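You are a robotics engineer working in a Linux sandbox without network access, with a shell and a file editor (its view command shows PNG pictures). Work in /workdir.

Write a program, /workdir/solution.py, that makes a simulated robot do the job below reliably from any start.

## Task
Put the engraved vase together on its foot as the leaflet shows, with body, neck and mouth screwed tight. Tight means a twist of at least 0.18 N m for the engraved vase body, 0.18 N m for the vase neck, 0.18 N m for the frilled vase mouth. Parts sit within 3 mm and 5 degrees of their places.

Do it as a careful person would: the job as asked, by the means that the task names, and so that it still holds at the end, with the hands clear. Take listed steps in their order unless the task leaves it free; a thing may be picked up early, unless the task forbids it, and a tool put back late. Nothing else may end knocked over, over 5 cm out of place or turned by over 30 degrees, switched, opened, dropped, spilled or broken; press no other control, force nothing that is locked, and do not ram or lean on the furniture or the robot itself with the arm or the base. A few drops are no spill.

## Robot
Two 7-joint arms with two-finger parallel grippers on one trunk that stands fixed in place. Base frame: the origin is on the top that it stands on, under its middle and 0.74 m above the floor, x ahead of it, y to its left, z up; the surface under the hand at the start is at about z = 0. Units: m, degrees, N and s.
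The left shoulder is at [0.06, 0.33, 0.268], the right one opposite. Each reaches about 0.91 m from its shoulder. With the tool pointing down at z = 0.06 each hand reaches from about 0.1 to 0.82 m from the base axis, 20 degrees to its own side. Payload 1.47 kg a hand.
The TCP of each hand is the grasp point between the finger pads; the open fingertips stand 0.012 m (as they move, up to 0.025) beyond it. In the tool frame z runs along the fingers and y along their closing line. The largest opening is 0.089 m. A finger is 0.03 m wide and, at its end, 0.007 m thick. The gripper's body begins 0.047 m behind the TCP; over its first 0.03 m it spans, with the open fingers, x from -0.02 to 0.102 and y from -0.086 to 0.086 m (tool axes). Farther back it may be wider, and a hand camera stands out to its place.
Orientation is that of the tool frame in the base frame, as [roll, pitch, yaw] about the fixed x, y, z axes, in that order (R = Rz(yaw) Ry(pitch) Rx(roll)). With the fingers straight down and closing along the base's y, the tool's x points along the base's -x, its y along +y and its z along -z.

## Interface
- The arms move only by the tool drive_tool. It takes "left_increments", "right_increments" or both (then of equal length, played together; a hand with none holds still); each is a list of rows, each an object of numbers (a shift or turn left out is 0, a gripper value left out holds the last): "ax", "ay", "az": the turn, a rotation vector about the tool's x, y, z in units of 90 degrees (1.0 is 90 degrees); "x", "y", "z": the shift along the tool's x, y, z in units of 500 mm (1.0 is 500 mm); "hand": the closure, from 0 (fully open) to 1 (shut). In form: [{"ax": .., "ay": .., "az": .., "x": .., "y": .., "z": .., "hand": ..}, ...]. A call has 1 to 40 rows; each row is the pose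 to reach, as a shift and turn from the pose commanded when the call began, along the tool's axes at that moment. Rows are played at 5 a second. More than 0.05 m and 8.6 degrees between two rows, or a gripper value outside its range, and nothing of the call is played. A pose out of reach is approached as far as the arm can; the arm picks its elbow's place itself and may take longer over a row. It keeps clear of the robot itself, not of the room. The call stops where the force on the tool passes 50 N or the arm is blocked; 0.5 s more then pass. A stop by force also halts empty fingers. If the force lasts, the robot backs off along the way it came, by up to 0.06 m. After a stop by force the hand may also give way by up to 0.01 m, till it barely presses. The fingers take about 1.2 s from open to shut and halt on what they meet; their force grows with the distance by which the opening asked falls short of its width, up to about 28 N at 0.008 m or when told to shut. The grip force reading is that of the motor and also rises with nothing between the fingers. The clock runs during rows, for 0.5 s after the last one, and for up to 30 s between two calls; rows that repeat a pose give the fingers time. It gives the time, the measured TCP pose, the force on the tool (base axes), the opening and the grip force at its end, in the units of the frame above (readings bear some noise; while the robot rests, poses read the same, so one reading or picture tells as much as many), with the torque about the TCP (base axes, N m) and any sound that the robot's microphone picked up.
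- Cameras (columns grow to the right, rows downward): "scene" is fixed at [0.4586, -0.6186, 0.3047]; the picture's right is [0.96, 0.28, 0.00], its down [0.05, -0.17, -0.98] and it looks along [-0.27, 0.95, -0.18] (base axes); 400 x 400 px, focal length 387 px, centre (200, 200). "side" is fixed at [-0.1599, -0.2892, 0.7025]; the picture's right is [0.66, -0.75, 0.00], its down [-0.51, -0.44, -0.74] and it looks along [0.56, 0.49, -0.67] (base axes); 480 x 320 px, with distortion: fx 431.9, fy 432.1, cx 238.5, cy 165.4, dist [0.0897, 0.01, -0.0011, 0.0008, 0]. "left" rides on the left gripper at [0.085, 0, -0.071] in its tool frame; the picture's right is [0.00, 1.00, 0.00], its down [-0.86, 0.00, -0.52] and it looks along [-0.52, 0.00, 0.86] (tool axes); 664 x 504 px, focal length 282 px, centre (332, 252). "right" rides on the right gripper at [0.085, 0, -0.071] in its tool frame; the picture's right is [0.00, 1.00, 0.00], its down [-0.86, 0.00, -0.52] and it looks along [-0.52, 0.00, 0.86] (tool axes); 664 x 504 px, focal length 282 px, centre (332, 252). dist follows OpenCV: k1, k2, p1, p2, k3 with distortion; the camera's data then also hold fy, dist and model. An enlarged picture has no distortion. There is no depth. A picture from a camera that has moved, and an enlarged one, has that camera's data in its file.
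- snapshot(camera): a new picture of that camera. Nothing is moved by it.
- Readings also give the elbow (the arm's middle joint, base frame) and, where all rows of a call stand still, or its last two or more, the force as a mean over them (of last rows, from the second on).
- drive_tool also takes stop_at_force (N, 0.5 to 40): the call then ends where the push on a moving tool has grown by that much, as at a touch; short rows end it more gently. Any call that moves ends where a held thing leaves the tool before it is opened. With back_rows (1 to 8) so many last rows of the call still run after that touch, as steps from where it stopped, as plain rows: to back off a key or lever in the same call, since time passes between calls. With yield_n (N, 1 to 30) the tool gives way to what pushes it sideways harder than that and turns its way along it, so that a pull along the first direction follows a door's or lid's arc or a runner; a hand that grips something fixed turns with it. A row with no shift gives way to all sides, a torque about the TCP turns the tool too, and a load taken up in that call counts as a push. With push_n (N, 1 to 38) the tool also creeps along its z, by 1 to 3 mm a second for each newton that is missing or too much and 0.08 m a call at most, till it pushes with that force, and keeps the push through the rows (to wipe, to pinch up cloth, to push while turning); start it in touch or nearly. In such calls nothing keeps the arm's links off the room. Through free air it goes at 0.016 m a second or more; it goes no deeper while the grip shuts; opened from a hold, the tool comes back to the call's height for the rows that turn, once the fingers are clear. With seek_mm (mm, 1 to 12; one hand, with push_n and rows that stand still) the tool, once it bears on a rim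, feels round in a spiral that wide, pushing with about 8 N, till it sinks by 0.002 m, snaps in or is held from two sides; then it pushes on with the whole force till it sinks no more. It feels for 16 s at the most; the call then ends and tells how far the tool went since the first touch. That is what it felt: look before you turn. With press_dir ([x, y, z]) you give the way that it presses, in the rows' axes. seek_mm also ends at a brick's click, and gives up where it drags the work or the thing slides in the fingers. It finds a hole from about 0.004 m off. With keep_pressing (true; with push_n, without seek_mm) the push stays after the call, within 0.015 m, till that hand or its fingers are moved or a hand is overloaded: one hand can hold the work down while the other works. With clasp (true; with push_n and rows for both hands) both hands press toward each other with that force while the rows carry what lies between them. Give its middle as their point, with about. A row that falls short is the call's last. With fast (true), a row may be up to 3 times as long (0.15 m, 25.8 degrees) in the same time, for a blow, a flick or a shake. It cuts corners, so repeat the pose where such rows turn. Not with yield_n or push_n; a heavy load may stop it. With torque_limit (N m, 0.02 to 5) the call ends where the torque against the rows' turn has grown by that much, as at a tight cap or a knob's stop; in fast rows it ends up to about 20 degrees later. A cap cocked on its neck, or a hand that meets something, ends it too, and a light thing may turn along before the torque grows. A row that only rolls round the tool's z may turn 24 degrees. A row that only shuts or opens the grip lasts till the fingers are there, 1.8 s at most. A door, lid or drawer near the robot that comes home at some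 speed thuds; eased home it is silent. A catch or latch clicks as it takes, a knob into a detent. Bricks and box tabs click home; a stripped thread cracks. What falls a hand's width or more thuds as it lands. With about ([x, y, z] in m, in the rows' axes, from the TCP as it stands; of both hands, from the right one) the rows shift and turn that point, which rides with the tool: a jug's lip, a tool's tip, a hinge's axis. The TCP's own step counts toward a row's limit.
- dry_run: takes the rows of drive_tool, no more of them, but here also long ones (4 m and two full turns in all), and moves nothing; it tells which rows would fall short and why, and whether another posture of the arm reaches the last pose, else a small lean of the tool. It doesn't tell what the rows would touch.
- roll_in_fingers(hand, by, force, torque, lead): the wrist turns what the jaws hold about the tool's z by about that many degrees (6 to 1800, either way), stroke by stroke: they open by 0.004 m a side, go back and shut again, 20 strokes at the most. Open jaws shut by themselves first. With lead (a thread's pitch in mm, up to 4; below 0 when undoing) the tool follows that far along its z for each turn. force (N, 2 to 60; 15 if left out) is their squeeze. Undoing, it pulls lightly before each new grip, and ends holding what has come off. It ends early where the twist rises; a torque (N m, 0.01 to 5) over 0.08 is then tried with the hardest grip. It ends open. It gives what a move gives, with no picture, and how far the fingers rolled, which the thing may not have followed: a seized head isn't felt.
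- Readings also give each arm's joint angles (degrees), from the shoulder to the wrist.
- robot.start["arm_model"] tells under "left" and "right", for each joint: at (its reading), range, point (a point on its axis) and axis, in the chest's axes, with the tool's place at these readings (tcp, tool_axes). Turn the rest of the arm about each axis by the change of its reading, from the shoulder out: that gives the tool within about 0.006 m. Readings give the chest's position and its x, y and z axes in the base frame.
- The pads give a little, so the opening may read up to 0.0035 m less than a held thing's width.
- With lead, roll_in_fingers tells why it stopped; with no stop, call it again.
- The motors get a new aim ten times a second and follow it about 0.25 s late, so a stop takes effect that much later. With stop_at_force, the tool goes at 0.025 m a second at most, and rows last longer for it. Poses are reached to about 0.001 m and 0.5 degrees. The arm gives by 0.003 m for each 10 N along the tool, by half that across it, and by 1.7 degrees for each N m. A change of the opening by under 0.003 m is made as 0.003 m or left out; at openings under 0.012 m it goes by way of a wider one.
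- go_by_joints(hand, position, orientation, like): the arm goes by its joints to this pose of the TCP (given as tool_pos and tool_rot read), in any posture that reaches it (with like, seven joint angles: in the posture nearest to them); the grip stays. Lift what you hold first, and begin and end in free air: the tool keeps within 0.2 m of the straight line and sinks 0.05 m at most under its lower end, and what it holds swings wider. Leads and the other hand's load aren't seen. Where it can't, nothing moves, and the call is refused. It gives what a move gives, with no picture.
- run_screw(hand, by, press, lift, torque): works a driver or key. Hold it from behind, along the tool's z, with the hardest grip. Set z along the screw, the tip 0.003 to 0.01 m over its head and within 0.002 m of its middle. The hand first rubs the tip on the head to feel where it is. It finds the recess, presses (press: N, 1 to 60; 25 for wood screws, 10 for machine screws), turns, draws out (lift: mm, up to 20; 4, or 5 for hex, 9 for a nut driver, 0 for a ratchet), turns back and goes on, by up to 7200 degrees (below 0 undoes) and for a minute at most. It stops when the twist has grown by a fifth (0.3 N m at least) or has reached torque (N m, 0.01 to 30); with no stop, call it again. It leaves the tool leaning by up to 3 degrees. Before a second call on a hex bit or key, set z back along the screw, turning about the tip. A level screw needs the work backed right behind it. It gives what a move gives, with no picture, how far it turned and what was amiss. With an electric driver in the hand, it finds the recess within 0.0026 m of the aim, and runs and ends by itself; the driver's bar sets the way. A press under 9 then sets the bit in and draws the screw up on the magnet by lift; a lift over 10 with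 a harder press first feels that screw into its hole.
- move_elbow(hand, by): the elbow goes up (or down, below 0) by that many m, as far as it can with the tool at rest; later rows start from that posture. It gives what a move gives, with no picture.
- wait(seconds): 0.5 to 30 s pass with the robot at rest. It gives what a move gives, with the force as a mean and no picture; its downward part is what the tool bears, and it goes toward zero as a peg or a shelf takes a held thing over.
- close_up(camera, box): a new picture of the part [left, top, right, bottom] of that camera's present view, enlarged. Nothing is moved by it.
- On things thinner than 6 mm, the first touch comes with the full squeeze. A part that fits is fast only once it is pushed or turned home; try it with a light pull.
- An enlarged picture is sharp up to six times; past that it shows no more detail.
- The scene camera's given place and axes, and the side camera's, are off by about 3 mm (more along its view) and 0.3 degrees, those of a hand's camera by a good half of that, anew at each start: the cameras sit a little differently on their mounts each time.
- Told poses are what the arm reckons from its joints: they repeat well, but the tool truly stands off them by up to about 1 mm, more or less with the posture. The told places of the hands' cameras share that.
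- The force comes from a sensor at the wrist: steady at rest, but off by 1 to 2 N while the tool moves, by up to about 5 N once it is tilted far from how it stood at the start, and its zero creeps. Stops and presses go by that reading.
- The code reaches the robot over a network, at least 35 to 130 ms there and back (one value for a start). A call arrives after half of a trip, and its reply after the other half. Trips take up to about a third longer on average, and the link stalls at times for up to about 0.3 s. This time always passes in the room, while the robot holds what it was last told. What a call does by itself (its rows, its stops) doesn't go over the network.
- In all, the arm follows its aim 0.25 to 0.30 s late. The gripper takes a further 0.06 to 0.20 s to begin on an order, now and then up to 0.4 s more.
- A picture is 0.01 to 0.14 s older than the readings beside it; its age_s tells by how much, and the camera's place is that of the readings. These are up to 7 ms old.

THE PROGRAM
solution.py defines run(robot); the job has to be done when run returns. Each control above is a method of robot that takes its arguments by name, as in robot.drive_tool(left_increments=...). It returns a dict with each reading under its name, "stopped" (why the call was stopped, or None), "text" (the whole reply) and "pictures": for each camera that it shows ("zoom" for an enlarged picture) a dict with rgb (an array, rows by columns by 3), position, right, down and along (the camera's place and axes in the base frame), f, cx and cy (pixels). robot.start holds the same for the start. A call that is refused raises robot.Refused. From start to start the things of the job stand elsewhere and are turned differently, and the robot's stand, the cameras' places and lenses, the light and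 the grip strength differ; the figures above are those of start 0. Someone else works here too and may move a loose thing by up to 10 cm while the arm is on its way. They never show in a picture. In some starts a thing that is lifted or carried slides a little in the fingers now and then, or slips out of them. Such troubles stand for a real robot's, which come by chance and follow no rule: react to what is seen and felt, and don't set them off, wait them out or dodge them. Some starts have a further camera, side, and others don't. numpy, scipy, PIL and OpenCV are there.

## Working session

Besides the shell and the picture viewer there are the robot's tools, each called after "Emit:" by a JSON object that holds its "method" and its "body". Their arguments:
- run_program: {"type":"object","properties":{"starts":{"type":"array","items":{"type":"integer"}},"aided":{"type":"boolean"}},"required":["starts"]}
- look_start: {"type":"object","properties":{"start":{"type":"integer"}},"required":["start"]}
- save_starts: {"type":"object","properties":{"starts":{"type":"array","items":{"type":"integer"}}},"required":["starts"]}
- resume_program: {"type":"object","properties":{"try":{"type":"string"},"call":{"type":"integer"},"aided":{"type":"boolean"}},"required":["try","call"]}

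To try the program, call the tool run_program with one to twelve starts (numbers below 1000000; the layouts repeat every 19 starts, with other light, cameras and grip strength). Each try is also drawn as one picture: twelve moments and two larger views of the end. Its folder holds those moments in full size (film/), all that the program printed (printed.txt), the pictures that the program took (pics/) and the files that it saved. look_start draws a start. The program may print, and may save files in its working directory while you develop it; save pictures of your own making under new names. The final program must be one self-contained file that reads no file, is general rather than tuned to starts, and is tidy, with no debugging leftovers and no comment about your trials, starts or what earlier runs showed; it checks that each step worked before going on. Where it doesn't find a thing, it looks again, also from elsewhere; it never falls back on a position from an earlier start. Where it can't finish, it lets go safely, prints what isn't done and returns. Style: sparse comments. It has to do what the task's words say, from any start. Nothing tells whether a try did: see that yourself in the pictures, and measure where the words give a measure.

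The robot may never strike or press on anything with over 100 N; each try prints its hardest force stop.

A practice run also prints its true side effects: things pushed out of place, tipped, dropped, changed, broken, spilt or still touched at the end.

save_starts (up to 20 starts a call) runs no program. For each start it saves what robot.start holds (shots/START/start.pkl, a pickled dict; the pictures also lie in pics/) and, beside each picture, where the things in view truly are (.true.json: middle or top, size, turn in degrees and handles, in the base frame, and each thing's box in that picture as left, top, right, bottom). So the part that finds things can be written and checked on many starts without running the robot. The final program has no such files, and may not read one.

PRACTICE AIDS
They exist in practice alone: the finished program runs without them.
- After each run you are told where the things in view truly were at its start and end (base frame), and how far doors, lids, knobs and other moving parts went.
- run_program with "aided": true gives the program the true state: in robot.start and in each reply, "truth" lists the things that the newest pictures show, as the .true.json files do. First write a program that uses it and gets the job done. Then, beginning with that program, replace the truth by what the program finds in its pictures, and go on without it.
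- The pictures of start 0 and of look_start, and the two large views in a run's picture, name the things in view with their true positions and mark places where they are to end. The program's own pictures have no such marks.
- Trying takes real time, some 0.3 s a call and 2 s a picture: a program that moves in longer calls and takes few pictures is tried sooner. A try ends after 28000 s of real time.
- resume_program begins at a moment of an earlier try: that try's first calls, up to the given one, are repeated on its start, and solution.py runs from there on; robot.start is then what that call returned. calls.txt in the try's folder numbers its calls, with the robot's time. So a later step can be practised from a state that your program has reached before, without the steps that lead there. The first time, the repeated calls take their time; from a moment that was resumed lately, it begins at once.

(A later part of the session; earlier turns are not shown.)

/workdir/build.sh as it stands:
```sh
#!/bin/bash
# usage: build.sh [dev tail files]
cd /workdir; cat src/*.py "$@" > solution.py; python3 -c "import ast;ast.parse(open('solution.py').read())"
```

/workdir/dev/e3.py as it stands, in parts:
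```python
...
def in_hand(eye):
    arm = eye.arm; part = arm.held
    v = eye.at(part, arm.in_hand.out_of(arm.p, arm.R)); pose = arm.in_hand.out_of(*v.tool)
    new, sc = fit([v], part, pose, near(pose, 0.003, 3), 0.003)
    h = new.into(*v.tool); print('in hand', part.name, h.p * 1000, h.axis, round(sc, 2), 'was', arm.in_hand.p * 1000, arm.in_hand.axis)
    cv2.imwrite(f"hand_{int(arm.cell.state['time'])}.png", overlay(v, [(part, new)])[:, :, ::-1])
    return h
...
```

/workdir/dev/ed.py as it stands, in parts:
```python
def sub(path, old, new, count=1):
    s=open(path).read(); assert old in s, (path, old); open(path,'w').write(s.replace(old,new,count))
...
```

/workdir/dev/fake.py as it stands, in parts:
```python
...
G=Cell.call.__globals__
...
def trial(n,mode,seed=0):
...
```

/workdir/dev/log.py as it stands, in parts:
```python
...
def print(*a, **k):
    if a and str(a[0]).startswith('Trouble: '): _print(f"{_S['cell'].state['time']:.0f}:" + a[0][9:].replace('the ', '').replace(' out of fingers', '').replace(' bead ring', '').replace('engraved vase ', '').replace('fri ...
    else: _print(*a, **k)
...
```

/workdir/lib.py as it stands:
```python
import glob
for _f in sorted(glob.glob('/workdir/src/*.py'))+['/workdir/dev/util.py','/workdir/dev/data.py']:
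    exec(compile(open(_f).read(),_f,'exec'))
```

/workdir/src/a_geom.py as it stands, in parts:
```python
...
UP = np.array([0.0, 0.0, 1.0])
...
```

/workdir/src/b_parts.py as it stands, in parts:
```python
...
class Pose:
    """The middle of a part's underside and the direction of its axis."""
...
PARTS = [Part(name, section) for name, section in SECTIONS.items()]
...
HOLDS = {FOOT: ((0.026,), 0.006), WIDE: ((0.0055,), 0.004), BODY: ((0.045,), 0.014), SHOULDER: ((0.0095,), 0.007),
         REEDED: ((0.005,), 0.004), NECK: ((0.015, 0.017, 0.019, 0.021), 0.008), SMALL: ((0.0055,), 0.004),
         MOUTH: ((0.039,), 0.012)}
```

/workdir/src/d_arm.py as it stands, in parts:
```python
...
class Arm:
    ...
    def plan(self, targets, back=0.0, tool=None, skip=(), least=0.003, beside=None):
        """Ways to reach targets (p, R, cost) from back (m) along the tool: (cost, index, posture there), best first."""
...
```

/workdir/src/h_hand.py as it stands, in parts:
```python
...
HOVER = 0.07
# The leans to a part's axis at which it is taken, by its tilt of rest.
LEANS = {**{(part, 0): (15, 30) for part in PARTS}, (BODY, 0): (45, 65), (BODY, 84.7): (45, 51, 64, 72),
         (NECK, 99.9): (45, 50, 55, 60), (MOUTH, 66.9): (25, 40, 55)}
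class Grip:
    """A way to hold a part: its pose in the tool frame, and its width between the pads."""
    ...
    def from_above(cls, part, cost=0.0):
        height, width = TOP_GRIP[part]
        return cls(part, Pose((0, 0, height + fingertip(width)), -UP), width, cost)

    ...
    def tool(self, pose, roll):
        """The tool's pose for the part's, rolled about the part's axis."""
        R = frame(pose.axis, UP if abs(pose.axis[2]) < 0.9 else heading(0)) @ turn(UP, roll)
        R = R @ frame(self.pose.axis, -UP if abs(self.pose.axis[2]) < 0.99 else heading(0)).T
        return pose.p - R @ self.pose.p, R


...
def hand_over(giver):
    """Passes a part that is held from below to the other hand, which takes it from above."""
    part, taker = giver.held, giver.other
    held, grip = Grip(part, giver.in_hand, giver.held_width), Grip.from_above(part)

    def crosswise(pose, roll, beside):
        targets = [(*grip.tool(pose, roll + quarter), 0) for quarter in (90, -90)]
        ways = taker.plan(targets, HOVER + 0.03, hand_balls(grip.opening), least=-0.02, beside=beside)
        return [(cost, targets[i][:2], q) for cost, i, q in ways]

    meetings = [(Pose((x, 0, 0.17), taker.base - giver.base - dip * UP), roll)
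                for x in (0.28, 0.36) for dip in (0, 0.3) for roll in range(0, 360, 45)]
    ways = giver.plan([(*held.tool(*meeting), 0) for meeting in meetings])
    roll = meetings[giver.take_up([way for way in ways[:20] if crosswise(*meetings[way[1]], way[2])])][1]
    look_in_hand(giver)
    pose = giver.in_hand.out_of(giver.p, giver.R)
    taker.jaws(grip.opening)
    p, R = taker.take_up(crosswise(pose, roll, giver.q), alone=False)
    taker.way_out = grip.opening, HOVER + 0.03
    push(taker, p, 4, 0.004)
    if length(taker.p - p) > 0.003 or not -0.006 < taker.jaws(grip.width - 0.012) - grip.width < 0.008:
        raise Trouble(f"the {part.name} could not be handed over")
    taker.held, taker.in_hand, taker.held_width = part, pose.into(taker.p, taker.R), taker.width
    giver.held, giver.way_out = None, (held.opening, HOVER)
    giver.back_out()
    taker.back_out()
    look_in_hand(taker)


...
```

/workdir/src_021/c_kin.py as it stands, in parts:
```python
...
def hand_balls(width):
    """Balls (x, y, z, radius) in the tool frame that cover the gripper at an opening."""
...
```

```bash
cd /workdir && cat dev/ed.py && cat dev/fake.py && cat fk.sh && cat dev/log.py && cat dev/res.py && cat dev/e11.py
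```

```text
def sub(path, old, new, count=1):
    s=open(path).read(); assert old in s, (path, old); open(path,'w').write(s.replace(old,new,count))
def block(path, start, end, new):
    s=open(path).read(); i=s.index(start); j=s.index(end,i) if end else len(s); open(path,'w').write(s[:i]+new+s[j:])
A,B,C,D,E_,F,G,H,I=[f'/workdir/src/{n}.py' for n in 'a_geom b_parts c_kin d_arm e_view f_eye g_find h_hand i_build'.split()]
"""Kinematic stand-in: checks planning only. usage: fake.py mode first last [step]"""
import sys,time,linecache,traceback; sys.path.insert(0,'/workdir')
import lib
from lib import *
G=Cell.call.__globals__
class Fake:
    class Refused(Exception): pass
    def __init__(s,n):
        s.start=pickle.load(open(f'/workdir/shots/{n}/start.pkl','rb')); s.t=0; s.warn=[]; s.moves=0; s.joint=0
    def set(s,h,q,w=None):
        a=s.cell.arms[h]; p,R=(v[0] for v in a.chain.forward(q)[:2])
        r={f'{h}_joint angles':np.degrees(q).tolist(),f'{h}_tool_pos':p.tolist(),f'{h}_tool_rot':Rotation.from_matrix(R).as_euler('xyz',degrees=True).tolist(),'stopped':None}
        if w is not None: r[f'{h}_grip_width']=w
        return r
    def go_by_joints(s,hand,position,orientation,like):
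        a=s.cell.arms[hand]; s.moves+=1; s.joint+=np.abs(a.q-np.radians(like)).max()
        return s.set(hand,np.radians(like))
    def wait(s,seconds): return {'stopped':None}
    def drive_tool(s,left_increments=None,right_increments=None,about=(0,0,0),**k):
        h='left' if left_increments else 'right'; rows=left_increments or right_increments
        a=s.cell.arms[h]; p0,R0,q=a.p,a.R,a.q; w=None; lp,lR=p0,R0; about=np.array(about)
        for r in rows:
            D=Rotation.from_rotvec(np.radians(90*np.array([r['ax'],r['ay'],r['az']]))).as_matrix()
            R=R0@D; p=p0+R0@(0.5*np.array([r['x'],r['y'],r['z']])+about-D@about)
            v=Rotation.from_matrix(lR.T@R).as_rotvec(degrees=True)
            if length(p-lp)>0.05 or length(v)>(24 if length(v[:2])<1e-6 else 8.6): s.note('row too long'); raise s.Refused('row')
            lp,lR=p,R
            if length(v[:2])<2: q=q+np.r_[np.zeros(6),a.chain.roll_sense*np.radians(v[2])]
            q2,ok=a.chain.solve(p,R,q,30)
            if not ok[0] or np.abs(q2[0]-q).max()>0.8: s.note(f'ik {h} {np.degrees(q2[0]).round()}')
            q=q2[0]
            if 'hand' in r: w=(1-r['hand'])*FULL
        gap=a.clearance(q,hand_balls(a.width if w is None else w),list(s.cell.room.poses),False)[0]
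        if gap<-0.001: s.note(f'gap {gap:.3f}')
        return s.set(h,q,w)
    def note(s,t):
        w=[f.name for f in traceback.extract_stack() if f.name in 'pick put_down calibrate hand_over lower_on_stud hold_body take_hold screw_home start_thread look_down back_out lay_aside'.split()]
        t='/'.join(w)+':'+t
        if not any(x.split(':')[0]==t.split(':')[0] for x in s.warn): s.warn.append(t)
_jaws=Arm.jaws
def jaws(self,width):
    f=sys._getframe(1); line=linecache.getline(f.f_code.co_filename,f.f_lineno)
    if '- 0.012' in line: width+=0.012
    if '0.035' in line: width=0.052
    return _jaws(self,width)
Arm.jaws=jaws
Eye.at=Eye.close=Eye.whole=lambda *a,**k:None
def _cal(self,*a): self.calibrated=True
Eye.calibrate=_cal
G['look_at']=lambda arm,part: arm.cell.room.poses[part]
G['look_in_hand']=lambda arm: None
def look_down(arm,shape,pose,e):
    arm.wind(-20); arm.wind(-STROKE); return pose,1.0
G['look_down']=look_down
class Sw:
    def __init__(s,*a):pass
    def slide(s,part,pose,*a): return pose,1
G['Sweep']=Sw; G['fit']=lambda v,part,pose,*a:(pose,1.0)
G['bear_down']=lambda *a:None; G['draw_tight']=lambda *a:0.35; G['steady']=lambda a:True
G['find_leaflet']=lambda v:(0,None)
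G['scan']=lambda arm,view,wanted:{p:(arm.cell.room.poses.get(p) or arm.cell.robot.true[p]) for p in wanted if p in arm.cell.robot.true}
_push=G['push']
def push(arm,goal,force,step=0.001):
    if sys._getframe(1).f_code.co_name=='lower_on_stud':
        goal=goal+(0.008+0.004*(arm.held in PITCH))*UP
    if sys._getframe(1).f_code.co_name=='put_down' and step<0.001: goal=goal+0.004*UP
    return _push(arm,goal,force,step)
G['push']=push
_shift=G['shift']
def shift(cell,part,spots):
    cell.robot.shifts.append(part.name.split()[-1 if 'vase' in part.name else 0]); return _shift(cell,part,spots)
G['shift']=shift
def trial(n,mode,seed=0):
    rb=Fake(n); rb.shifts=[]; out=[]; rng=np.random.default_rng(seed*100+n)
    class C(Cell):
        def __init__(s,r):
            Cell.__init__(s,r); r.cell=s
            for a in s.arms.values(): s.state.update(r.set(a.name,a.q))
            load_truth(s,truth_of(n).values())
            def place(part,tilt,far):
                for _ in range(200):
                    old=s.room.poses[part]; c=old.at(part.height/2)+far*heading(rng.uniform(0,360))
                    new=part.at_rest(c,part.rest_tilt(old) if tilt is None else tilt,bearing(old.axis) if tilt is None else rng.uniform(0,360))
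                    b=part.balls(new)[:,:3]
                    if s.room.distance(b,[part]).min()>0.02 and min(np.linalg.norm((b-a.base)[:,:2],axis=1).min() for a in s.arms.values())>0.09 and b[:,0].min()>0.03:
                        s.room.poses[part]=new; out.append(f'{part.name}@{c[:2].round(2)}/{tilt}'); return
            if 'm' in mode: place(PARTS[rng.integers(8)],None,0.095)
            if 'd' in mode:
                part,tilt=[(MOUTH,66.9),(MOUTH,180),(SHOULDER,180),(BODY,84.7),(NECK,99.9)][rng.integers(5)]
                place(part,tilt,rng.uniform(0,0.12))
            r.true=dict(s.room.poses); s.room.poses={}
    G['Cell']=C; G['print']=lambda *a:out.append(str(a[0]).replace('Trouble: ','')[:60]+(''.join('/'+f.name for f in traceback.extract_tb(sys.exc_info()[2])[1:]) if sys.exc_info()[2] else ''))
    t=time.time()
    try: G['run'](rb)
    except Exception: out.append(traceback.format_exc()[-400:])
    G['Cell']=Cell
    o=[]; [o.append(x) for x in out if x not in o]
    print(n,seed,f'{time.time()-t:.0f}s moves {rb.moves} {rb.joint:.0f}',rb.shifts,'|'.join(o).replace('The vase is together and tight.','OK'),len(out),rb.warn or '',flush=True)
if __name__=='__main__':
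    for k in range(*map(int,sys.argv[2:])): trial(k%19,sys.argv[1],k//19)
#!/bin/bash
# fk.sh mode first last
cd /workdir; export OMP_NUM_THREADS=1 OPENBLAS_NUM_THREADS=1
timeout ${T:-560} python3 dev/fake.py $1 $2 $3 2 > /tmp/f0.txt 2>&1 & timeout ${T:-560} python3 dev/fake.py $1 $(($2+1)) $3 2 > /tmp/f1.txt 2>&1; wait; cat /tmp/f0.txt /tmp/f1.txt | cut -c1-420
import time, traceback
_L = open('log.txt', 'w'); _S = dict(cell=None, fits=[], n=0, depth=0, calls=0)
class _Stop(BaseException): pass
def log(*a):
    c = _S['cell']; print(f"{c.state['time'] if c else 0:7.1f} #{_S['calls']}", '  ' * _S['depth'], *a, file=_L, flush=True)
def mm(v): return np.round(np.asarray(v) * 1000, 1)
_call = Cell.call
def _logged(self, control, **k):
    _S['cell'] = self; _S['calls'] += 1
    if self.state['time'] > _S.get('limit', 1600): raise _Stop()
    try: r = _call(self, control, **k)
    except Trouble as t:
        log('CALL', control, 'raised', t); raise
    h = k.get('hand') or next((x for x in HANDS if x + '_increments' in k), None)
    if h:
        a = self.arms[h]; o = {x: (np.round(y, 4).tolist()) for x, y in k.items() if 'increments' not in x and x not in ('hand', 'position', 'like', 'orientation', 'about')}
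        rows = k.get(h + '_increments'); last = ''
        if rows: last = f"n{len(rows)} d={mm([rows[-1].get(x,0)/2 for x in 'xyz'])} az={rows[-1].get('az',0)*90:.1f}" + (f" w={(1-rows[-1]['hand'])*88.8:.0f}" if 'hand' in rows[-1] else '')
        extra = [l[:150] for l in r['text'].split('\n') if l and not l.startswith(('left_', 'right_', 'chest', 'time', 'left joints', 'right joints', 'stopped in row', 'truth'))]
        log('.', h[0], control[:5], last, o or '', '->', mm(a.p), a.read('tool_rot'), f"j7={a.wound:.0f} F={a.read('force')} T={a.read('wrist_torque')} w={a.width*1000:.1f} g={a.read('gripper_force')}", (r['stopped'] or '')[:90], extra or '')
        if extra and any(w in ' '.join(extra) for w in ('crack', 'thud')): print('SOUND', self.state['time'], extra)
    return r
Cell.call = _logged
_fit = fit
def fit(views, part, pose, prior, reach=0.002, screens=()):
    r = _fit(views, part, pose, prior, reach, screens); _S['fits'].append((views, part, r[0], r[1], screens)); return r
def _truth(part):
    c = _S['cell']; name = FOOT.name if part.name == 'vase' else part.name
    t = [t for t in c.state.get('truth', []) if t['name'] == name]
    return (t[0]['centre'], t[0]['yaw'], t[0]['tilt']) if t else ''
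def _desc(x):
    return x.name if hasattr(x, 'name') else f"({mm(x.p)} {np.round(x.axis,3)})" if isinstance(x, Pose) else '' if isinstance(x, (list, Cell, dict, View)) else '' if 'object at' in str(x) or 'function' in str(x) else str(x)[:60]
def _wrap(name, pictures=False):
    f = globals()[name]
    def g(*a, **k):
        if pictures: _S['fits'] = []
        else: log('>', name, *[_desc(x) for x in a])
        _S['depth'] += 1; r = None
        try:
            r = f(*a, **k); return r
        except Exception as e:
            if not getattr(e, 'seen', 0):
                e.seen = 1; log('!!', name, repr(e), '' if isinstance(e, Trouble) else traceback.format_exc())
            raise
        finally:
            _S['depth'] -= 1
            if pictures and _S['fits']:
                views, part, pose, score, scr = max(_S['fits'], key=lambda x: x[3]); _S['n'] += 1
                log(f"[{_S['n']}]", name, part.name, _desc(pose), [round(x[3], 2) for x in _S['fits']], 'centre', mm(pose.at(part.height / 2)), 'true', _truth(part), 'in hand ' + _desc(a[0].in_hand) if name == 'look_in_hand' else '')
                ims = [overlay(v, [(part, pose, scr.get(v, ()) if isinstance(scr, dict) else scr)]) for v in views]
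                cv2.imwrite(f"n{_S['n']:03d}.jpg", np.hstack(ims)[:, :, ::-1], [cv2.IMWRITE_JPEG_QUALITY, 80])
            elif name in ('screw_home',): log('<', name, r); print(a[1].name[-5:], 'twist', r and round(r, 2), end='; ')
            elif name == 'scan' and r is not None: log('<', {p.name[:10]: mm(q.at(p.height / 2))[:2].tolist() for p, q in r.items()}, np.round(_S['cell'].room.leaflet[0], 3))
            elif name == 'calibrate': log('<', mm(a[0].eye.mount[:3]), np.degrees(a[0].eye.mount[3:]).round(2))
    globals()[name] = g
for _n in 'survey scan calibrate pick put_down shift fetch site_foot lower_on_stud put_on tighten screw_home draw_tight recover lay_aside look_round'.split(): _wrap(_n)
for _n in 'look_at look_in_hand look_down hold_body'.split(): _wrap(_n, True)
_run = run
def run(robot):
    try: _run(robot)
    except _Stop: print('DEV LIMIT')
    print('t', _S['cell'].state['time'])
_print = print
def print(*a, **k):
    if a and str(a[0]).startswith('Trouble: '): _print(f"{_S['cell'].state['time']:.0f}:" + a[0][9:].replace('the ', '').replace(' out of fingers', '').replace(' bead ring', '').replace('engraved vase ', '').replace('frilled vase ', '')[:70], end='; ')
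    else: _print(*a, **k)
_cov = check_on_vase
def check_on_vase(arm, part, proud):
    try: return _cov(arm, part, proud)
    finally: log('YAWS', part.name, {t['name'].split()[-1][:4] if 'vase' in t['name'] else t['name'][:4]: (round(t['yaw']), round(t['centre'][2] * 1000, 1)) for t in arm.cell.state.get('truth', []) if t['name'] in (FOOT.name, BODY.name, NECK.name, MOUTH.name)})
def resume(robot, stage, first):
    for h in HANDS: robot.start.setdefault("pictures", {})[h] = robot.snapshot(camera=h)["pictures"][h]
    cell = Cell(robot); T = {}
    for cam in ('scene', 'left', 'right'):
        for t in cell.call('snapshot', camera=cam)['truth']: T[t['name']] = t
    load_truth(cell, T.values()); _print({k: (v['centre'], v['tilt']) for k, v in T.items() if k == stage.name})
    for p in PARTS[1:PARTS.index(stage) + 1]: cell.room.poses.pop(p, None)
    cell.room.built_up_to(stage)
    if 'leaflet' not in T: cell.room.leaflet = (np.array([0.553, 0.279, 0]), heading(-6), 0.22)
    _S['cell'] = cell
    persist(cell, lambda c, _: [calibrate(a) for a in c.arms.values()], stage)
    return cell
def run(robot):
    cell = resume(robot, REEDED, REEDED)
    print(persist(cell, put_on, REEDED))
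```

```bash
cd /workdir && python3 - <<'E'
import sys; sys.path.insert(0,'dev')
from ed import *
sub(H,"{(part, 0): (15, 30) for part in PARTS}","{(part, 0): (15, 25, 30) for part in PARTS}")
sub(B,"REEDED: ((0.005,), 0.004)","REEDED: ((0.005, 0.007), 0.004)")
E
cat > /tmp/ho.py <<'E'
import sys; sys.argv=['x']; sys.path.insert(0,'/workdir/dev'); sys.path.insert(0,'/workdir')
import fake
from fake import *
def hand_over(giver):
    part, taker = giver.held, giver.other
    held, grip = Grip(part, giver.in_hand, giver.held_width), Grip.from_above(part)
    print('giver',giver.name, giver.in_hand.p, giver.in_hand.axis, held.width, grip.opening)
    for x in (0.28,0.36):
      for z in (0.17,0.25):
        for dip in (0,0.3):
            line=''
            for roll in range(0,360,45):
                pose=Pose((x,0,z), taker.base-giver.base-dip*UP)
                ways=giver.plan([(*held.tool(pose,roll),0)])
                if not ways: line+='  -  '; continue
                n=0
                for w in ways:
                    targets=[(*grip.tool(pose,roll+q),0) for q in (90,-90)]
                    n+=len(taker.plan(targets,HOVER+0.03,hand_balls(grip.opening),least=-0.02,beside=w[2]))
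                line+=f' {len(ways)}/{n:2d}'
            print(x,z,dip,line)
    pose=Pose((0.3,0,0.2), taker.base-giver.base)
    print(held.tool(pose,0), grip.tool(pose,90))
    sys.exit()
G['hand_over']=hand_over
trial(28%19,'d',28//19)
E
OMP_NUM_THREADS=1 python3 /tmp/ho.py
```

```text
giver left [0.     0.     0.0052] [0. 0. 1.] 0.0582 0.0802
0.28 0.17 0  4/28  -   2/20 5/25 5/35 5/50 5/50 5/25
0.28 0.17 0.3  5/ 0 1/ 0  -   5/ 0 5/ 0 5/ 0 5/ 0 5/ 0
0.28 0.25 0  5/35  -   2/20 5/25 5/35 5/50 5/50 5/25
0.28 0.25 0.3  5/35 5/50 2/10 5/25 5/35 5/50 5/25 5/25
0.36 0.17 0   -    -    -    -    -    -    -    -  
0.36 0.17 0.3  5/ 0  -   5/ 0 5/ 0 5/ 0 5/ 0 5/ 0 5/ 0
0.36 0.25 0  5/50  -   5/50 5/25 5/50 5/50 5/50 5/25
0.36 0.25 0.3  5/50 5/50 5/35 5/25 5/50 5/50 5/35 5/25
(array([0.3   , 0.0052, 0.2   ]), array([[ 0., -1.,  0.],
       [-0., -0., -1.],
       [ 1., -0., -0.]])) (array([ 0.3   , -0.0277,  0.2   ]), array([[-1.,  0.,  0.],
       [ 0.,  0.,  1.],
       [ 0.,  1.,  0.]]))
```

```bash
cd /workdir && python3 - <<'E'
import sys; sys.path.insert(0,'dev')
from ed import *
sub(H,"Pose((x, 0, 0.17), taker.base","Pose((x, 0, 0.25), taker.base")
E
export OMP_NUM_THREADS=1
(for k in 28 6; do python3 dev/fake.py d $k $((k+1)); done) > /tmp/a.txt 2>&1 &
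(for k in 16 45; do python3 dev/fake.py d $k $((k+1)); done) > /tmp/b.txt 2>&1; wait; cat /tmp/a.txt /tmp/b.txt | cut -c1-500
```

```text
9 1 18s moves 80 85 ['body', 'shoulder', 'neck'] vase shoulder@[ 0.4 -0.1]/180|OK 2 
6 0 40s moves 109 98 ['body', 'shoulder', 'neck', 'neck', 'mouth'] vase shoulder@[0.26 0.04]/180|OK 2 
16 0 22s moves 87 86 ['body', 'shoulder', 'neck', 'mouth'] vase shoulder@[0.46 0.05]/180|OK 2 
7 2 21s moves 80 84 ['body', 'neck', 'mouth'] frilled vase mouth@[0.49 0.28]/66.9|OK 2 
```

```bash
cd /workdir && ./build.sh dev/util.py dev/log.py && cat dev/util.py | head -40
```

```text
import pickle
np.set_printoptions(precision=4, suppress=True, linewidth=160)
BYNAME = {p.name: p for p in PARTS}
def true_pose(t):
    part = BYNAME[t['name']]
    tl = np.radians(t['tilt'])
    axis = np.cos(tl) * UP + np.sin(tl) * heading(t['yaw']) * (-1 if part is BODY else 1)
    return Pose(np.array(t['centre']) - axis * part.height / 2, axis)
def load_truth(cell, truth):
    for t in truth:
        if t['name'] in BYNAME:
            cell.room.poses[BYNAME[t['name']]] = true_pose(t)
        elif t['name'] == 'leaflet':
            back = heading(t['yaw'] + 90)
            cell.room.leaflet = (np.array(t['centre']) * [1, 1, 0] - 0.0965 * back, back, 0.21)
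def proj(pic, P):
    d = np.asarray(P) - pic['position']; z = d @ pic['along']
    return np.stack([pic['cx'] + pic['f'] * (d @ pic['right']) / z, pic['cy'] + pic['f'] * (d @ pic['down']) / z], -1)
def dzoom(cell, cam, pic, P, size):
    H, W = pic['rgb'].shape[:2]
    u, v = proj(pic, P); half = max(H / 12, size * pic['f'] / ((P - pic['position']) @ pic['along'])); hw = half * W / H
    u = np.clip(u, hw, W - hw); v = np.clip(v, half, H - half)
    return cell.call('close_up', camera=cam, box=[int(u - hw), int(v - half), int(u + hw), int(v + half)])['pictures']['zoom']
def overlay(view, items, size=None):
    im = (255 * (view.rgb / 255.) ** 0.75).astype('u1').copy()
    for part, pose, *scr in items:
        t = Trace(view, part, pose, scr[0] if scr else ())
        for (u, v), o in zip(t.pixels, t.outline):
            cv2.circle(im, (int(u * 16), int(v * 16)), 12 if t.scale > 2500 else 4, (0, 255, 255) if o else (255, 0, 255), -1, cv2.LINE_AA, 4)
    return im if size is None else cv2.resize(im, size, interpolation=cv2.INTER_AREA)
def sheet(ims, cols, name):
    ims = list(ims)
    while len(ims) % cols: ims.append(np.zeros_like(ims[0]))
    cv2.imwrite(name, np.vstack([np.hstack(ims[i:i + cols]) for i in range(0, len(ims), cols)])[:, :, ::-1])
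def label(im, text):
    cv2.putText(im, text, (2, 12), 0, 0.42, (255, 255, 0), 1); return im
```

Emit:
{"method": "run_program", "body": {"starts": [200,201,202,203,204,205,206,207,208,209], "aided": false}}

```text
start 200: the program ran to its end; ended at 914 s after 632 calls; force stops 0; side effects: none; picture: runs/034_start200/film.png
truly, at the start (base frame, m): vase foot middle [0.168, 0.235, 0.019], turned -56.0 degrees; wide bead ring middle [0.442, 0.175, 0.006], turned 15.0 degrees; vase shoulder middle [0.389, 0.089, 0.013], turned -92.0 degrees; reeded bead ring middle [0.297, 0.27, 0.005], turned 64.0 degrees; small bead ring middle [0.249, 0.189, 0.006], turned -104.0 degrees; engraved vase body middle [0.456, 0.513, 0.025], turned -158.0 degrees; vase neck middle [0.339, 0.19, 0.013], turned -19.0 degrees; frilled vase mouth middle [0.264, 0.365, 0.02], turned -62.0 degrees; leaflet middle [0.614, 0.164, 0.133], turned -92.0 degrees; polished show vase middle [0.655, 0.76, 0.201], turned -90.0 degrees
truly, at the end (base frame, m): vase foot middle [0.227, 0.027, 0.019], turned -58.0 degrees; wide bead ring middle [0.227, 0.027, 0.022], turned 116.0 degrees; vase shoulder middle [0.228, 0.027, 0.149], turned 35.0 degrees; reeded bead ring middle [0.227, 0.027, 0.166], turned 130.0 degrees; small bead ring middle [0.227, 0.027, 0.203], turned 22.0 degrees; engraved vase body middle [0.227, 0.027, 0.105], turned 154.0 degrees; vase neck middle [0.227, 0.027, 0.195], turned 31.0 degrees; frilled vase mouth middle [0.227, 0.027, 0.229], turned 133.0 degrees; polished show vase middle [0.655, 0.76, 0.201], turned -90.0 degrees
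 body twist 0.3;  neck twist 0.24; mouth twist 0.31; The vase is together and tight.
t 914.3

start 201: the program ran to its end; ended at 1013 s after 728 calls; force stops 0; side effects: none; picture: runs/034_start201/film.png
truly, at the start (base frame, m): vase foot middle [0.237, 0.137, 0.019], turned 81.0 degrees; wide bead ring middle [0.421, -0.151, 0.006], turned -121.0 degrees; vase shoulder middle [0.246, -0.045, 0.013], turned -100.0 degrees; reeded bead ring middle [0.071, 0.187, 0.005], turned 2.0 degrees; small bead ring middle [0.401, -0.026, 0.006], turned 127.0 degrees; engraved vase body middle [0.281, 0.443, 0.025], turned 2.0 degrees; vase neck middle [0.388, 0.059, 0.013], turned -174.0 degrees; frilled vase mouth middle [0.416, 0.193, 0.02], turned -167.0 degrees; leaflet middle [0.576, 0.241, 0.133], turned -93.0 degrees
truly, at the end (base frame, m): vase foot middle [0.236, 0.145, 0.019], turned -164.0 degrees; wide bead ring middle [0.237, 0.145, 0.022], turned 91.0 degrees; vase shoulder middle [0.236, 0.145, 0.149], turned -34.0 degrees; reeded bead ring middle [0.236, 0.146, 0.166], turned -164.0 degrees; small bead ring middle [0.236, 0.144, 0.203], turned -146.0 degrees; engraved vase body middle [0.236, 0.145, 0.105], turned -41.0 degrees; vase neck middle [0.236, 0.145, 0.195], turned 99.0 degrees; frilled vase mouth middle [0.236, 0.145, 0.229], turned -86.0 degrees; polished show vase middle [0.655, 0.76, 0.201], turned -90.0 degrees
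 body twist 0.3; 418:vase shoulder is not where it was;  neck twist 0.32; mouth twist 0.35; The vase is together and tight.
t 1012.8

start 202: the program ran to its end; ended at 916 s after 599 calls; force stops 0; side effects: none; picture: runs/034_start202/film.png
truly, at the start (base frame, m): vase foot middle [0.2, 0.045, 0.019], turned 77.0 degrees; wide bead ring middle [0.298, 0.096, 0.006], turned 100.0 degrees; vase shoulder middle [0.322, -0.176, 0.013], turned 93.0 degrees; reeded bead ring middle [0.371, 0.196, 0.005], turned 60.0 degrees; small bead ring middle [0.337, 0.005, 0.006], turned 101.0 degrees; engraved vase body middle [0.393, 0.384, 0.025], turned 29.0 degrees; vase neck middle [0.246, -0.059, 0.013], turned 59.0 degrees; frilled vase mouth middle [0.436, 0.096, 0.02], turned -20.0 degrees; leaflet middle [0.619, -0.063, 0.133], turned -88.0 degrees
truly, at the end (base frame, m): vase foot middle [0.201, 0.058, 0.019], turned 32.0 degrees; wide bead ring middle [0.202, 0.058, 0.022], turned 134.0 degrees; vase shoulder middle [0.201, 0.058, 0.149], turned 168.0 degrees; reeded bead ring middle [0.201, 0.059, 0.166], turned -168.0 degrees; small bead ring middle [0.202, 0.059, 0.203], turned 168.0 degrees; engraved vase body middle [0.201, 0.058, 0.105], turned -106.0 degrees; vase neck middle [0.201, 0.058, 0.195], turned 73.0 degrees; frilled vase mouth middle [0.201, 0.058, 0.229], turned 39.0 degrees; polished show vase middle [0.705, 0.61, 0.201], turned -90.0 degrees
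 body twist 0.37; 340:fingers missed vase shoulder;  neck twist 0.33; mouth twist 0.31; The vase is together and tight.
t 915.5

start 203: the program ran to its end; ended at 1216 s after 890 calls; force stops 0; side effects: none; picture: runs/034_start203/film.png
truly, at the start (base frame, m): vase foot middle [0.138, -0.119, 0.019], turned -26.0 degrees; wide bead ring middle [0.42, -0.036, 0.006], turned -123.0 degrees; vase shoulder middle [0.432, 0.169, 0.013], turned -15.0 degrees; reeded bead ring middle [0.207, 0.101, 0.005], turned -81.0 degrees; small bead ring middle [0.335, -0.091, 0.006], turned -66.0 degrees; engraved vase body middle [0.287, 0.244, 0.025], turned 165.0 degrees; vase neck middle [0.305, -0.024, 0.013], turned -124.0 degrees; frilled vase mouth middle [0.364, 0.405, 0.02], turned 87.0 degrees; leaflet middle [0.614, 0.231, 0.133], turned -93.0 degrees; rouge can middle [0.645, -0.4, 0.021], turned -110.0 degrees
truly, at the end (base frame, m): vase foot middle [0.132, -0.105, 0.019], turned 33.0 degrees; wide bead ring middle [0.133, -0.105, 0.022], turned 7.0 degrees; vase shoulder middle [0.132, -0.105, 0.149], turned 88.0 degrees; reeded bead ring middle [0.132, -0.105, 0.166], turned -11.0 degrees; small bead ring middle [0.132, -0.105, 0.203], turned 117.0 degrees; engraved vase body middle [0.132, -0.105, 0.105], turned -8.0 degrees; vase neck middle [0.132, -0.105, 0.195], turned 172.0 degrees; frilled vase mouth middle [0.132, -0.105, 0.229], turned 129.0 degrees; polished show vase middle [0.655, 0.71, 0.201], turned -90.0 degrees
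105:fingers missed wide; 169:body slipped;  body twist 0.27;  neck twist 0.3; 938:small slipped; mouth twist 0.33; The vase is together and tight.
t 1215.9

start 204: the program ran to its end; ended at 1006 s after 677 calls; force stops 0; side effects: none; picture: runs/034_start204/film.png
truly, at the start (base frame, m): vase foot middle [0.419, 0.276, 0.019], turned 94.0 degrees; wide bead ring middle [0.287, -0.128, 0.006], turned -101.0 degrees; vase shoulder middle [0.21, -0.181, 0.013], turned 179.0 degrees; reeded bead ring middle [0.417, 0.181, 0.005], turned -140.0 degrees; small bead ring middle [0.368, -0.317, 0.006], turned 14.0 degrees; engraved vase body middle [0.366, 0.389, 0.025], turned -2.0 degrees; vase neck middle [0.428, -0.192, 0.013], turned -145.0 degrees; frilled vase mouth middle [0.381, -0.06, 0.02], turned 70.0 degrees; leaflet middle [0.592, -0.038, 0.133], turned -96.0 degrees; rouge can middle [0.645, -0.55, 0.021], turned -110.0 degrees
truly, at the end (base frame, m): vase foot middle [0.426, 0.274, 0.019], turned 40.0 degrees; wide bead ring middle [0.427, 0.274, 0.022], turned -67.0 degrees; vase shoulder middle [0.426, 0.274, 0.149], turned -50.0 degrees; reeded bead ring middle [0.427, 0.274, 0.166], turned -69.0 degrees; small bead ring middle [0.426, 0.274, 0.203], turned -137.0 degrees; engraved vase body middle [0.426, 0.274, 0.105], turned 175.0 degrees; vase neck middle [0.426, 0.274, 0.195], turned -100.0 degrees; frilled vase mouth middle [0.426, 0.274, 0.229], turned 158.0 degrees; polished show vase middle [0.655, 0.56, 0.201], turned -90.0 degrees
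110:wide slipped; 127:fingers missed wide;  body twist 0.4;  neck twist 0.32; 668:small slipped; 743:small slipped; mouth twist 0.35; The vase is together and tight.
t 1006.4

start 205: the program ran to its end; ended at 1020 s after 678 calls; force stops 0; side effects: none; picture: runs/034_start205/film.png
truly, at the start (base frame, m): vase foot middle [0.307, 0.198, 0.019], turned 65.0 degrees; wide bead ring middle [0.096, 0.096, 0.006], turned 180.0 degrees; vase shoulder middle [0.217, 0.269, 0.013], turned -5.0 degrees; reeded bead ring middle [0.362, 0.35, 0.005], turned 42.0 degrees; small bead ring middle [0.31, 0.013, 0.006], turned 6.0 degrees; engraved vase body middle [0.368, 0.484, 0.025], turned -37.0 degrees; vase neck middle [0.2, 0.064, 0.013], turned -59.0 degrees; frilled vase mouth middle [0.085, 0.463, 0.02], turned -95.0 degrees; leaflet middle [0.619, 0.172, 0.133], turned -89.0 degrees; polished show vase middle [0.655, 0.81, 0.201], turned -90.0 degrees
truly, at the end (base frame, m): vase foot middle [0.31, 0.203, 0.019], turned 22.0 degrees; wide bead ring middle [0.311, 0.204, 0.022], turned -36.0 degrees; vase shoulder middle [0.31, 0.203, 0.149], turned -139.0 degrees; reeded bead ring middle [0.31, 0.203, 0.166], turned 66.0 degrees; small bead ring middle [0.31, 0.203, 0.203], turned 81.0 degrees; engraved vase body middle [0.31, 0.203, 0.105], turned 56.0 degrees; vase neck middle [0.31, 0.203, 0.195], turned 103.0 degrees; frilled vase mouth middle [0.31, 0.203, 0.229], turned -98.0 degrees; dented tin middle [0.275, -1.0, 0.024], turned -90.0 degrees
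126:wide slipped;  body twist 0.33;  neck twist 0.29; mouth twist 0.31; The vase is together and tight.
t 1019.8

start 206: the program ran to its end; ended at 1228 s after 1007 calls; force stops 0; side effects: none; picture: runs/034_start206/film.png
truly, at the start (base frame, m): vase foot middle [0.337, 0.336, 0.019], turned 121.0 degrees; wide bead ring middle [0.505, 0.296, 0.006], turned -146.0 degrees; vase shoulder middle [0.495, 0.088, 0.013], turned -178.0 degrees; reeded bead ring middle [0.482, 0.461, 0.005], turned 137.0 degrees; small bead ring middle [0.203, 0.136, 0.006], turned -94.0 degrees; engraved vase body middle [0.395, 0.158, 0.025], turned -88.0 degrees; vase neck middle [0.272, 0.227, 0.013], turned -65.0 degrees; frilled vase mouth middle [0.169, 0.264, 0.02], turned 142.0 degrees; leaflet middle [0.661, 0.314, 0.133], turned -91.0 degrees; polished show vase middle [0.705, 0.76, 0.201], turned -90.0 degrees
truly, at the end (base frame, m): vase foot middle [0.356, 0.338, 0.019], turned 150.0 degrees; wide bead ring middle [0.356, 0.338, 0.022], turned 71.0 degrees; vase shoulder middle [0.356, 0.338, 0.149], turned -90.0 degrees; reeded bead ring middle [0.356, 0.338, 0.166], turned 168.0 degrees; small bead ring middle [0.356, 0.338, 0.203], turned 36.0 degrees; engraved vase body middle [0.356, 0.338, 0.105], turned 149.0 degrees; vase neck middle [0.356, 0.338, 0.195], turned -110.0 degrees; frilled vase mouth middle [0.356, 0.338, 0.229], turned -60.0 degrees; dented tin middle [0.325, -1.05, 0.024], turned -90.0 degrees; polished show vase middle [0.705, 0.76, 0.201], turned -90.0 degrees
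 body twist 0.21; 516:body took a twist of only 0.21 N m;  body twist 0.25;  neck twist 0.33; mouth twist 0.34; The vase is together and tight.
t 1227.8

start 207: the program ran to its end; ended at 875 s after 592 calls; force stops 0; side effects: none; picture: runs/034_start207/film.png
truly, at the start (base frame, m): vase foot middle [0.404, 0.187, 0.019], turned 3.0 degrees; wide bead ring middle [0.38, 0.033, 0.006], turned -54.0 degrees; vase shoulder middle [0.216, -0.042, 0.013], turned -139.0 degrees; reeded bead ring middle [0.195, 0.099, 0.005], turned 114.0 degrees; small bead ring middle [0.509, -0.02, 0.006], turned -138.0 degrees; engraved vase body middle [0.226, 0.239, 0.025], turned 163.0 degrees; vase neck middle [0.278, -0.308, 0.013], turned 62.0 degrees; frilled vase mouth middle [0.297, 0.071, 0.02], turned -8.0 degrees; leaflet middle [0.662, -0.066, 0.133], turned -93.0 degrees
truly, at the end (base frame, m): vase foot middle [0.403, 0.19, 0.019], turned -48.0 degrees; wide bead ring middle [0.403, 0.19, 0.022], turned -25.0 degrees; vase shoulder middle [0.403, 0.189, 0.149], turned -33.0 degrees; reeded bead ring middle [0.403, 0.19, 0.166], turned -160.0 degrees; small bead ring middle [0.403, 0.189, 0.203], turned -90.0 degrees; engraved vase body middle [0.403, 0.19, 0.105], turned 32.0 degrees; vase neck middle [0.403, 0.19, 0.195], turned -109.0 degrees; frilled vase mouth middle [0.403, 0.19, 0.229], turned 50.0 degrees; polished show vase middle [0.705, 0.61, 0.201], turned -90.0 degrees
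 body twist 0.37;  neck twist 0.27; mouth twist 0.3; The vase is together and tight.
t 875.0

start 208: the program ran to its end; ended at 834 s after 564 calls; force stops 0; side effects: none; picture: runs/034_start208/film.png
truly, at the start (base frame, m): vase foot middle [0.437, 0.178, 0.019], turned 152.0 degrees; wide bead ring middle [0.195, 0.117, 0.006], turned 9.0 degrees; vase shoulder middle [0.247, -0.064, 0.013], turned -2.0 degrees; reeded bead ring middle [0.159, 0.436, 0.005], turned -162.0 degrees; small bead ring middle [0.448, 0.034, 0.006], turned 46.0 degrees; engraved vase body middle [0.276, 0.309, 0.025], turned -148.0 degrees; vase neck middle [0.391, -0.112, 0.013], turned 139.0 degrees; frilled vase mouth middle [0.46, 0.328, 0.02], turned 59.0 degrees; leaflet middle [0.622, 0.081, 0.133], turned -87.0 degrees; rouge can middle [0.695, -0.4, 0.021], turned -110.0 degrees
truly, at the end (base frame, m): vase foot middle [0.44, 0.18, 0.019], turned 108.0 degrees; wide bead ring middle [0.44, 0.18, 0.022], turned 23.0 degrees; vase shoulder middle [0.44, 0.18, 0.149], turned 114.0 degrees; reeded bead ring middle [0.44, 0.179, 0.166], turned -110.0 degrees; small bead ring middle [0.44, 0.18, 0.203], turned 97.0 degrees; engraved vase body middle [0.44, 0.18, 0.105], turned 36.0 degrees; vase neck middle [0.44, 0.18, 0.195], turned -85.0 degrees; frilled vase mouth middle [0.44, 0.18, 0.229], turned 80.0 degrees; polished show vase middle [0.705, 0.71, 0.201], turned -90.0 degrees
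 body twist 0.39;  neck twist 0.32; mouth twist 0.34; The vase is together and tight.
t 834.4

start 209: the program ran to its end; ended at 961 s after 644 calls; force stops 0; side effects: none; picture: runs/034_start209/film.png
truly, at the start (base frame, m): vase foot middle [0.256, -0.067, 0.019], turned 98.0 degrees; wide bead ring middle [0.121, 0.248, 0.006], turned 90.0 degrees; vase shoulder middle [0.295, 0.34, 0.013], turned 130.0 degrees; reeded bead ring middle [0.276, 0.195, 0.005], turned 73.0 degrees; small bead ring middle [0.306, 0.016, 0.006], turned 123.0 degrees; engraved vase body middle [0.416, 0.21, 0.025], turned 34.0 degrees; vase neck middle [0.448, 0.091, 0.013], turned -27.0 degrees; frilled vase mouth middle [0.375, 0.458, 0.02], turned 12.0 degrees; rouge can middle [0.695, -0.3, 0.021], turned -110.0 degrees; polished show vase middle [0.705, 0.81, 0.201], turned -90.0 degrees; leaflet middle [0.657, 0.269, 0.133], turned -95.0 degrees
truly, at the end (base frame, m): vase foot middle [0.258, -0.055, 0.019], turned 40.0 degrees; wide bead ring middle [0.259, -0.055, 0.022], turned 129.0 degrees; vase shoulder middle [0.258, -0.055, 0.149], turned -167.0 degrees; reeded bead ring middle [0.258, -0.055, 0.166], turned -156.0 degrees; small bead ring middle [0.258, -0.056, 0.203], turned -105.0 degrees; engraved vase body middle [0.258, -0.055, 0.105], turned 56.0 degrees; vase neck middle [0.258, -0.055, 0.195], turned -157.0 degrees; frilled vase mouth middle [0.258, -0.055, 0.229], turned -28.0 degrees
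91:reeded is not where it was;  body twist 0.32;  neck twist 0.31; mouth twist 0.33; The vase is together and tight.
t 960.7
```

View /workdir/runs/034_start206/film.png

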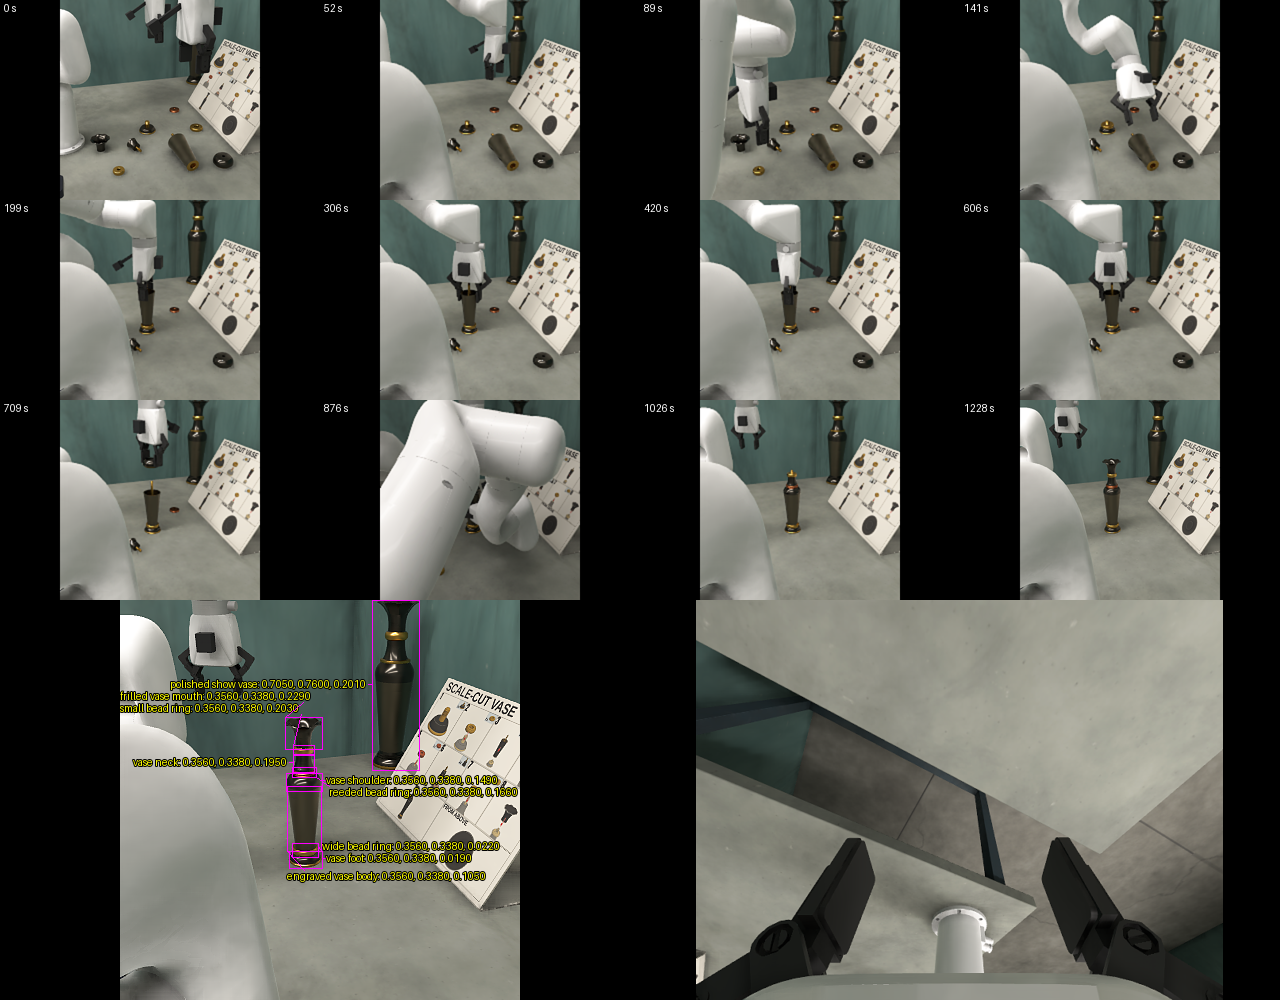

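```bash
cd /workdir && cp -r src src_034 && cat tw.py && python3 tw.py 034_start206 034_start203 034_start200 | cut -c1-260
```

```text
import sys,re
for run in sys.argv[1:]:
    on=False
    for l in open(f'/workdir/runs/{run}/log.txt'):
        if '> screw_home' in l: print('\n'+run,l.split('> screw_home')[1][:26],end=' ')
        if '> draw_tight' in l: on=True; print('|',end=' '); z=0; continue
        if on:
            m=re.search(r'az=([\d.-]+) .*F=\[([^\]]*)\] T=\[([^\]]*)\]',l)
            if m and float(m.group(1))>0.5:
                F=eval(m.group(2)); T=eval(m.group(3))
                if T[2]<0.07: z+=float(m.group(1))
                else:
                    if z: print(f'({z:.0f}deg)',end=' '); z=0
                    print(f"{T[2]*100:.0f}/{F[2]:.0f}",end=' ')
            else:
                on=False
                if z: print(f'({z:.0f}deg)',end=' ')
        if '< screw_home' in l: print('=>',l.split()[-1][:5],end='')
print()

034_start206  left engraved vase body ( | (36deg) 12/30 21/31 23/30 19/30 27/28 7/28 23/30 16/30 22/30 8/33 (12deg) 9/31 (18deg) 22/32 29/35 18/34 15/31 9/35 13/34 (9deg) 18/31 19/33 (9deg) 19/32 | 21/32 21/30 17/25 9/28 (12deg) 21/28 16/30 20/28 21/30 12/30 1
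034_start206  left engraved vase body ( | 15/32 18/31 20/30 23/29 23/28 22/27 21/26 10/26 13/32 16/30 13/30 16/28 15/26 21/27 17/31 | 15/33 (9deg) 14/31 30/32 13/35 (9deg) 25/32 20/30 21/30 15/33 16/31 15/32 10/34 (9deg) 8/35 21/33 27/33 23/34 16/37 => 0.25
034_start206  left vase neck ([357.6 33 | (48deg) 12/13 16/13 19/13 22/14 26/14 22/14 33/14 28/13 23/14 17/13 16/14 13/13 22/15 32/15 33/14 => 0.33
034_start206  left frilled vase mouth ( | (42deg) 7/0 13/0 15/0 18/-0 23/0 31/-0 29/-0 35/0 34/-0 => 0.34
034_start203  right engraved vase body  | (18deg) 13/36 18/37 24/36 (3deg) 17/35 9/34 7/30 (6deg) 22/34 (3deg) 17/33 (3deg) 8/37 14/35 9/35 (6deg) 21/36 18/31 (15deg) 22/37 8/32 18/36 8/34 15/36 (9deg) 11/35 9/37 (12deg) 20/36 (9deg) 17/36 (15deg) 17/32 | 22/3
034_start203  right vase neck ([ 132.4  | (48deg) 12/13 21/13 23/13 30/14 35/13 32/13 => 0.3
034_start203  right frilled vase mouth  | (84deg) 14/0 14/0 19/1 21/0 28/0 27/0 28/0 33/0 36/0 => 0.33
034_start200  left engraved vase body ( | (12deg) 9/34 22/35 38/34 29/34 => 0.3
034_start200  right vase neck ([227.7   | (48deg) 10/11 15/11 18/11 24/11 28/11 14/13 15/12 15/12 8/13 22/12 23/12 25/12 19/13 15/13 13/14 (3deg) 16/13 23/13 23/13 | 31/13 21/12 18/13 15/12 11/12 14/12 20/12 23/12 18/14 17/12 13/14 (3deg) 25/14 25/14 16/14 19/
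034_start200  right frilled vase mouth  | (42deg) 8/-1 12/-1 17/-1 17/-1 20/-0 20/-1 25/-0 28/-0 31/-1 33/-0 => 0.31
```

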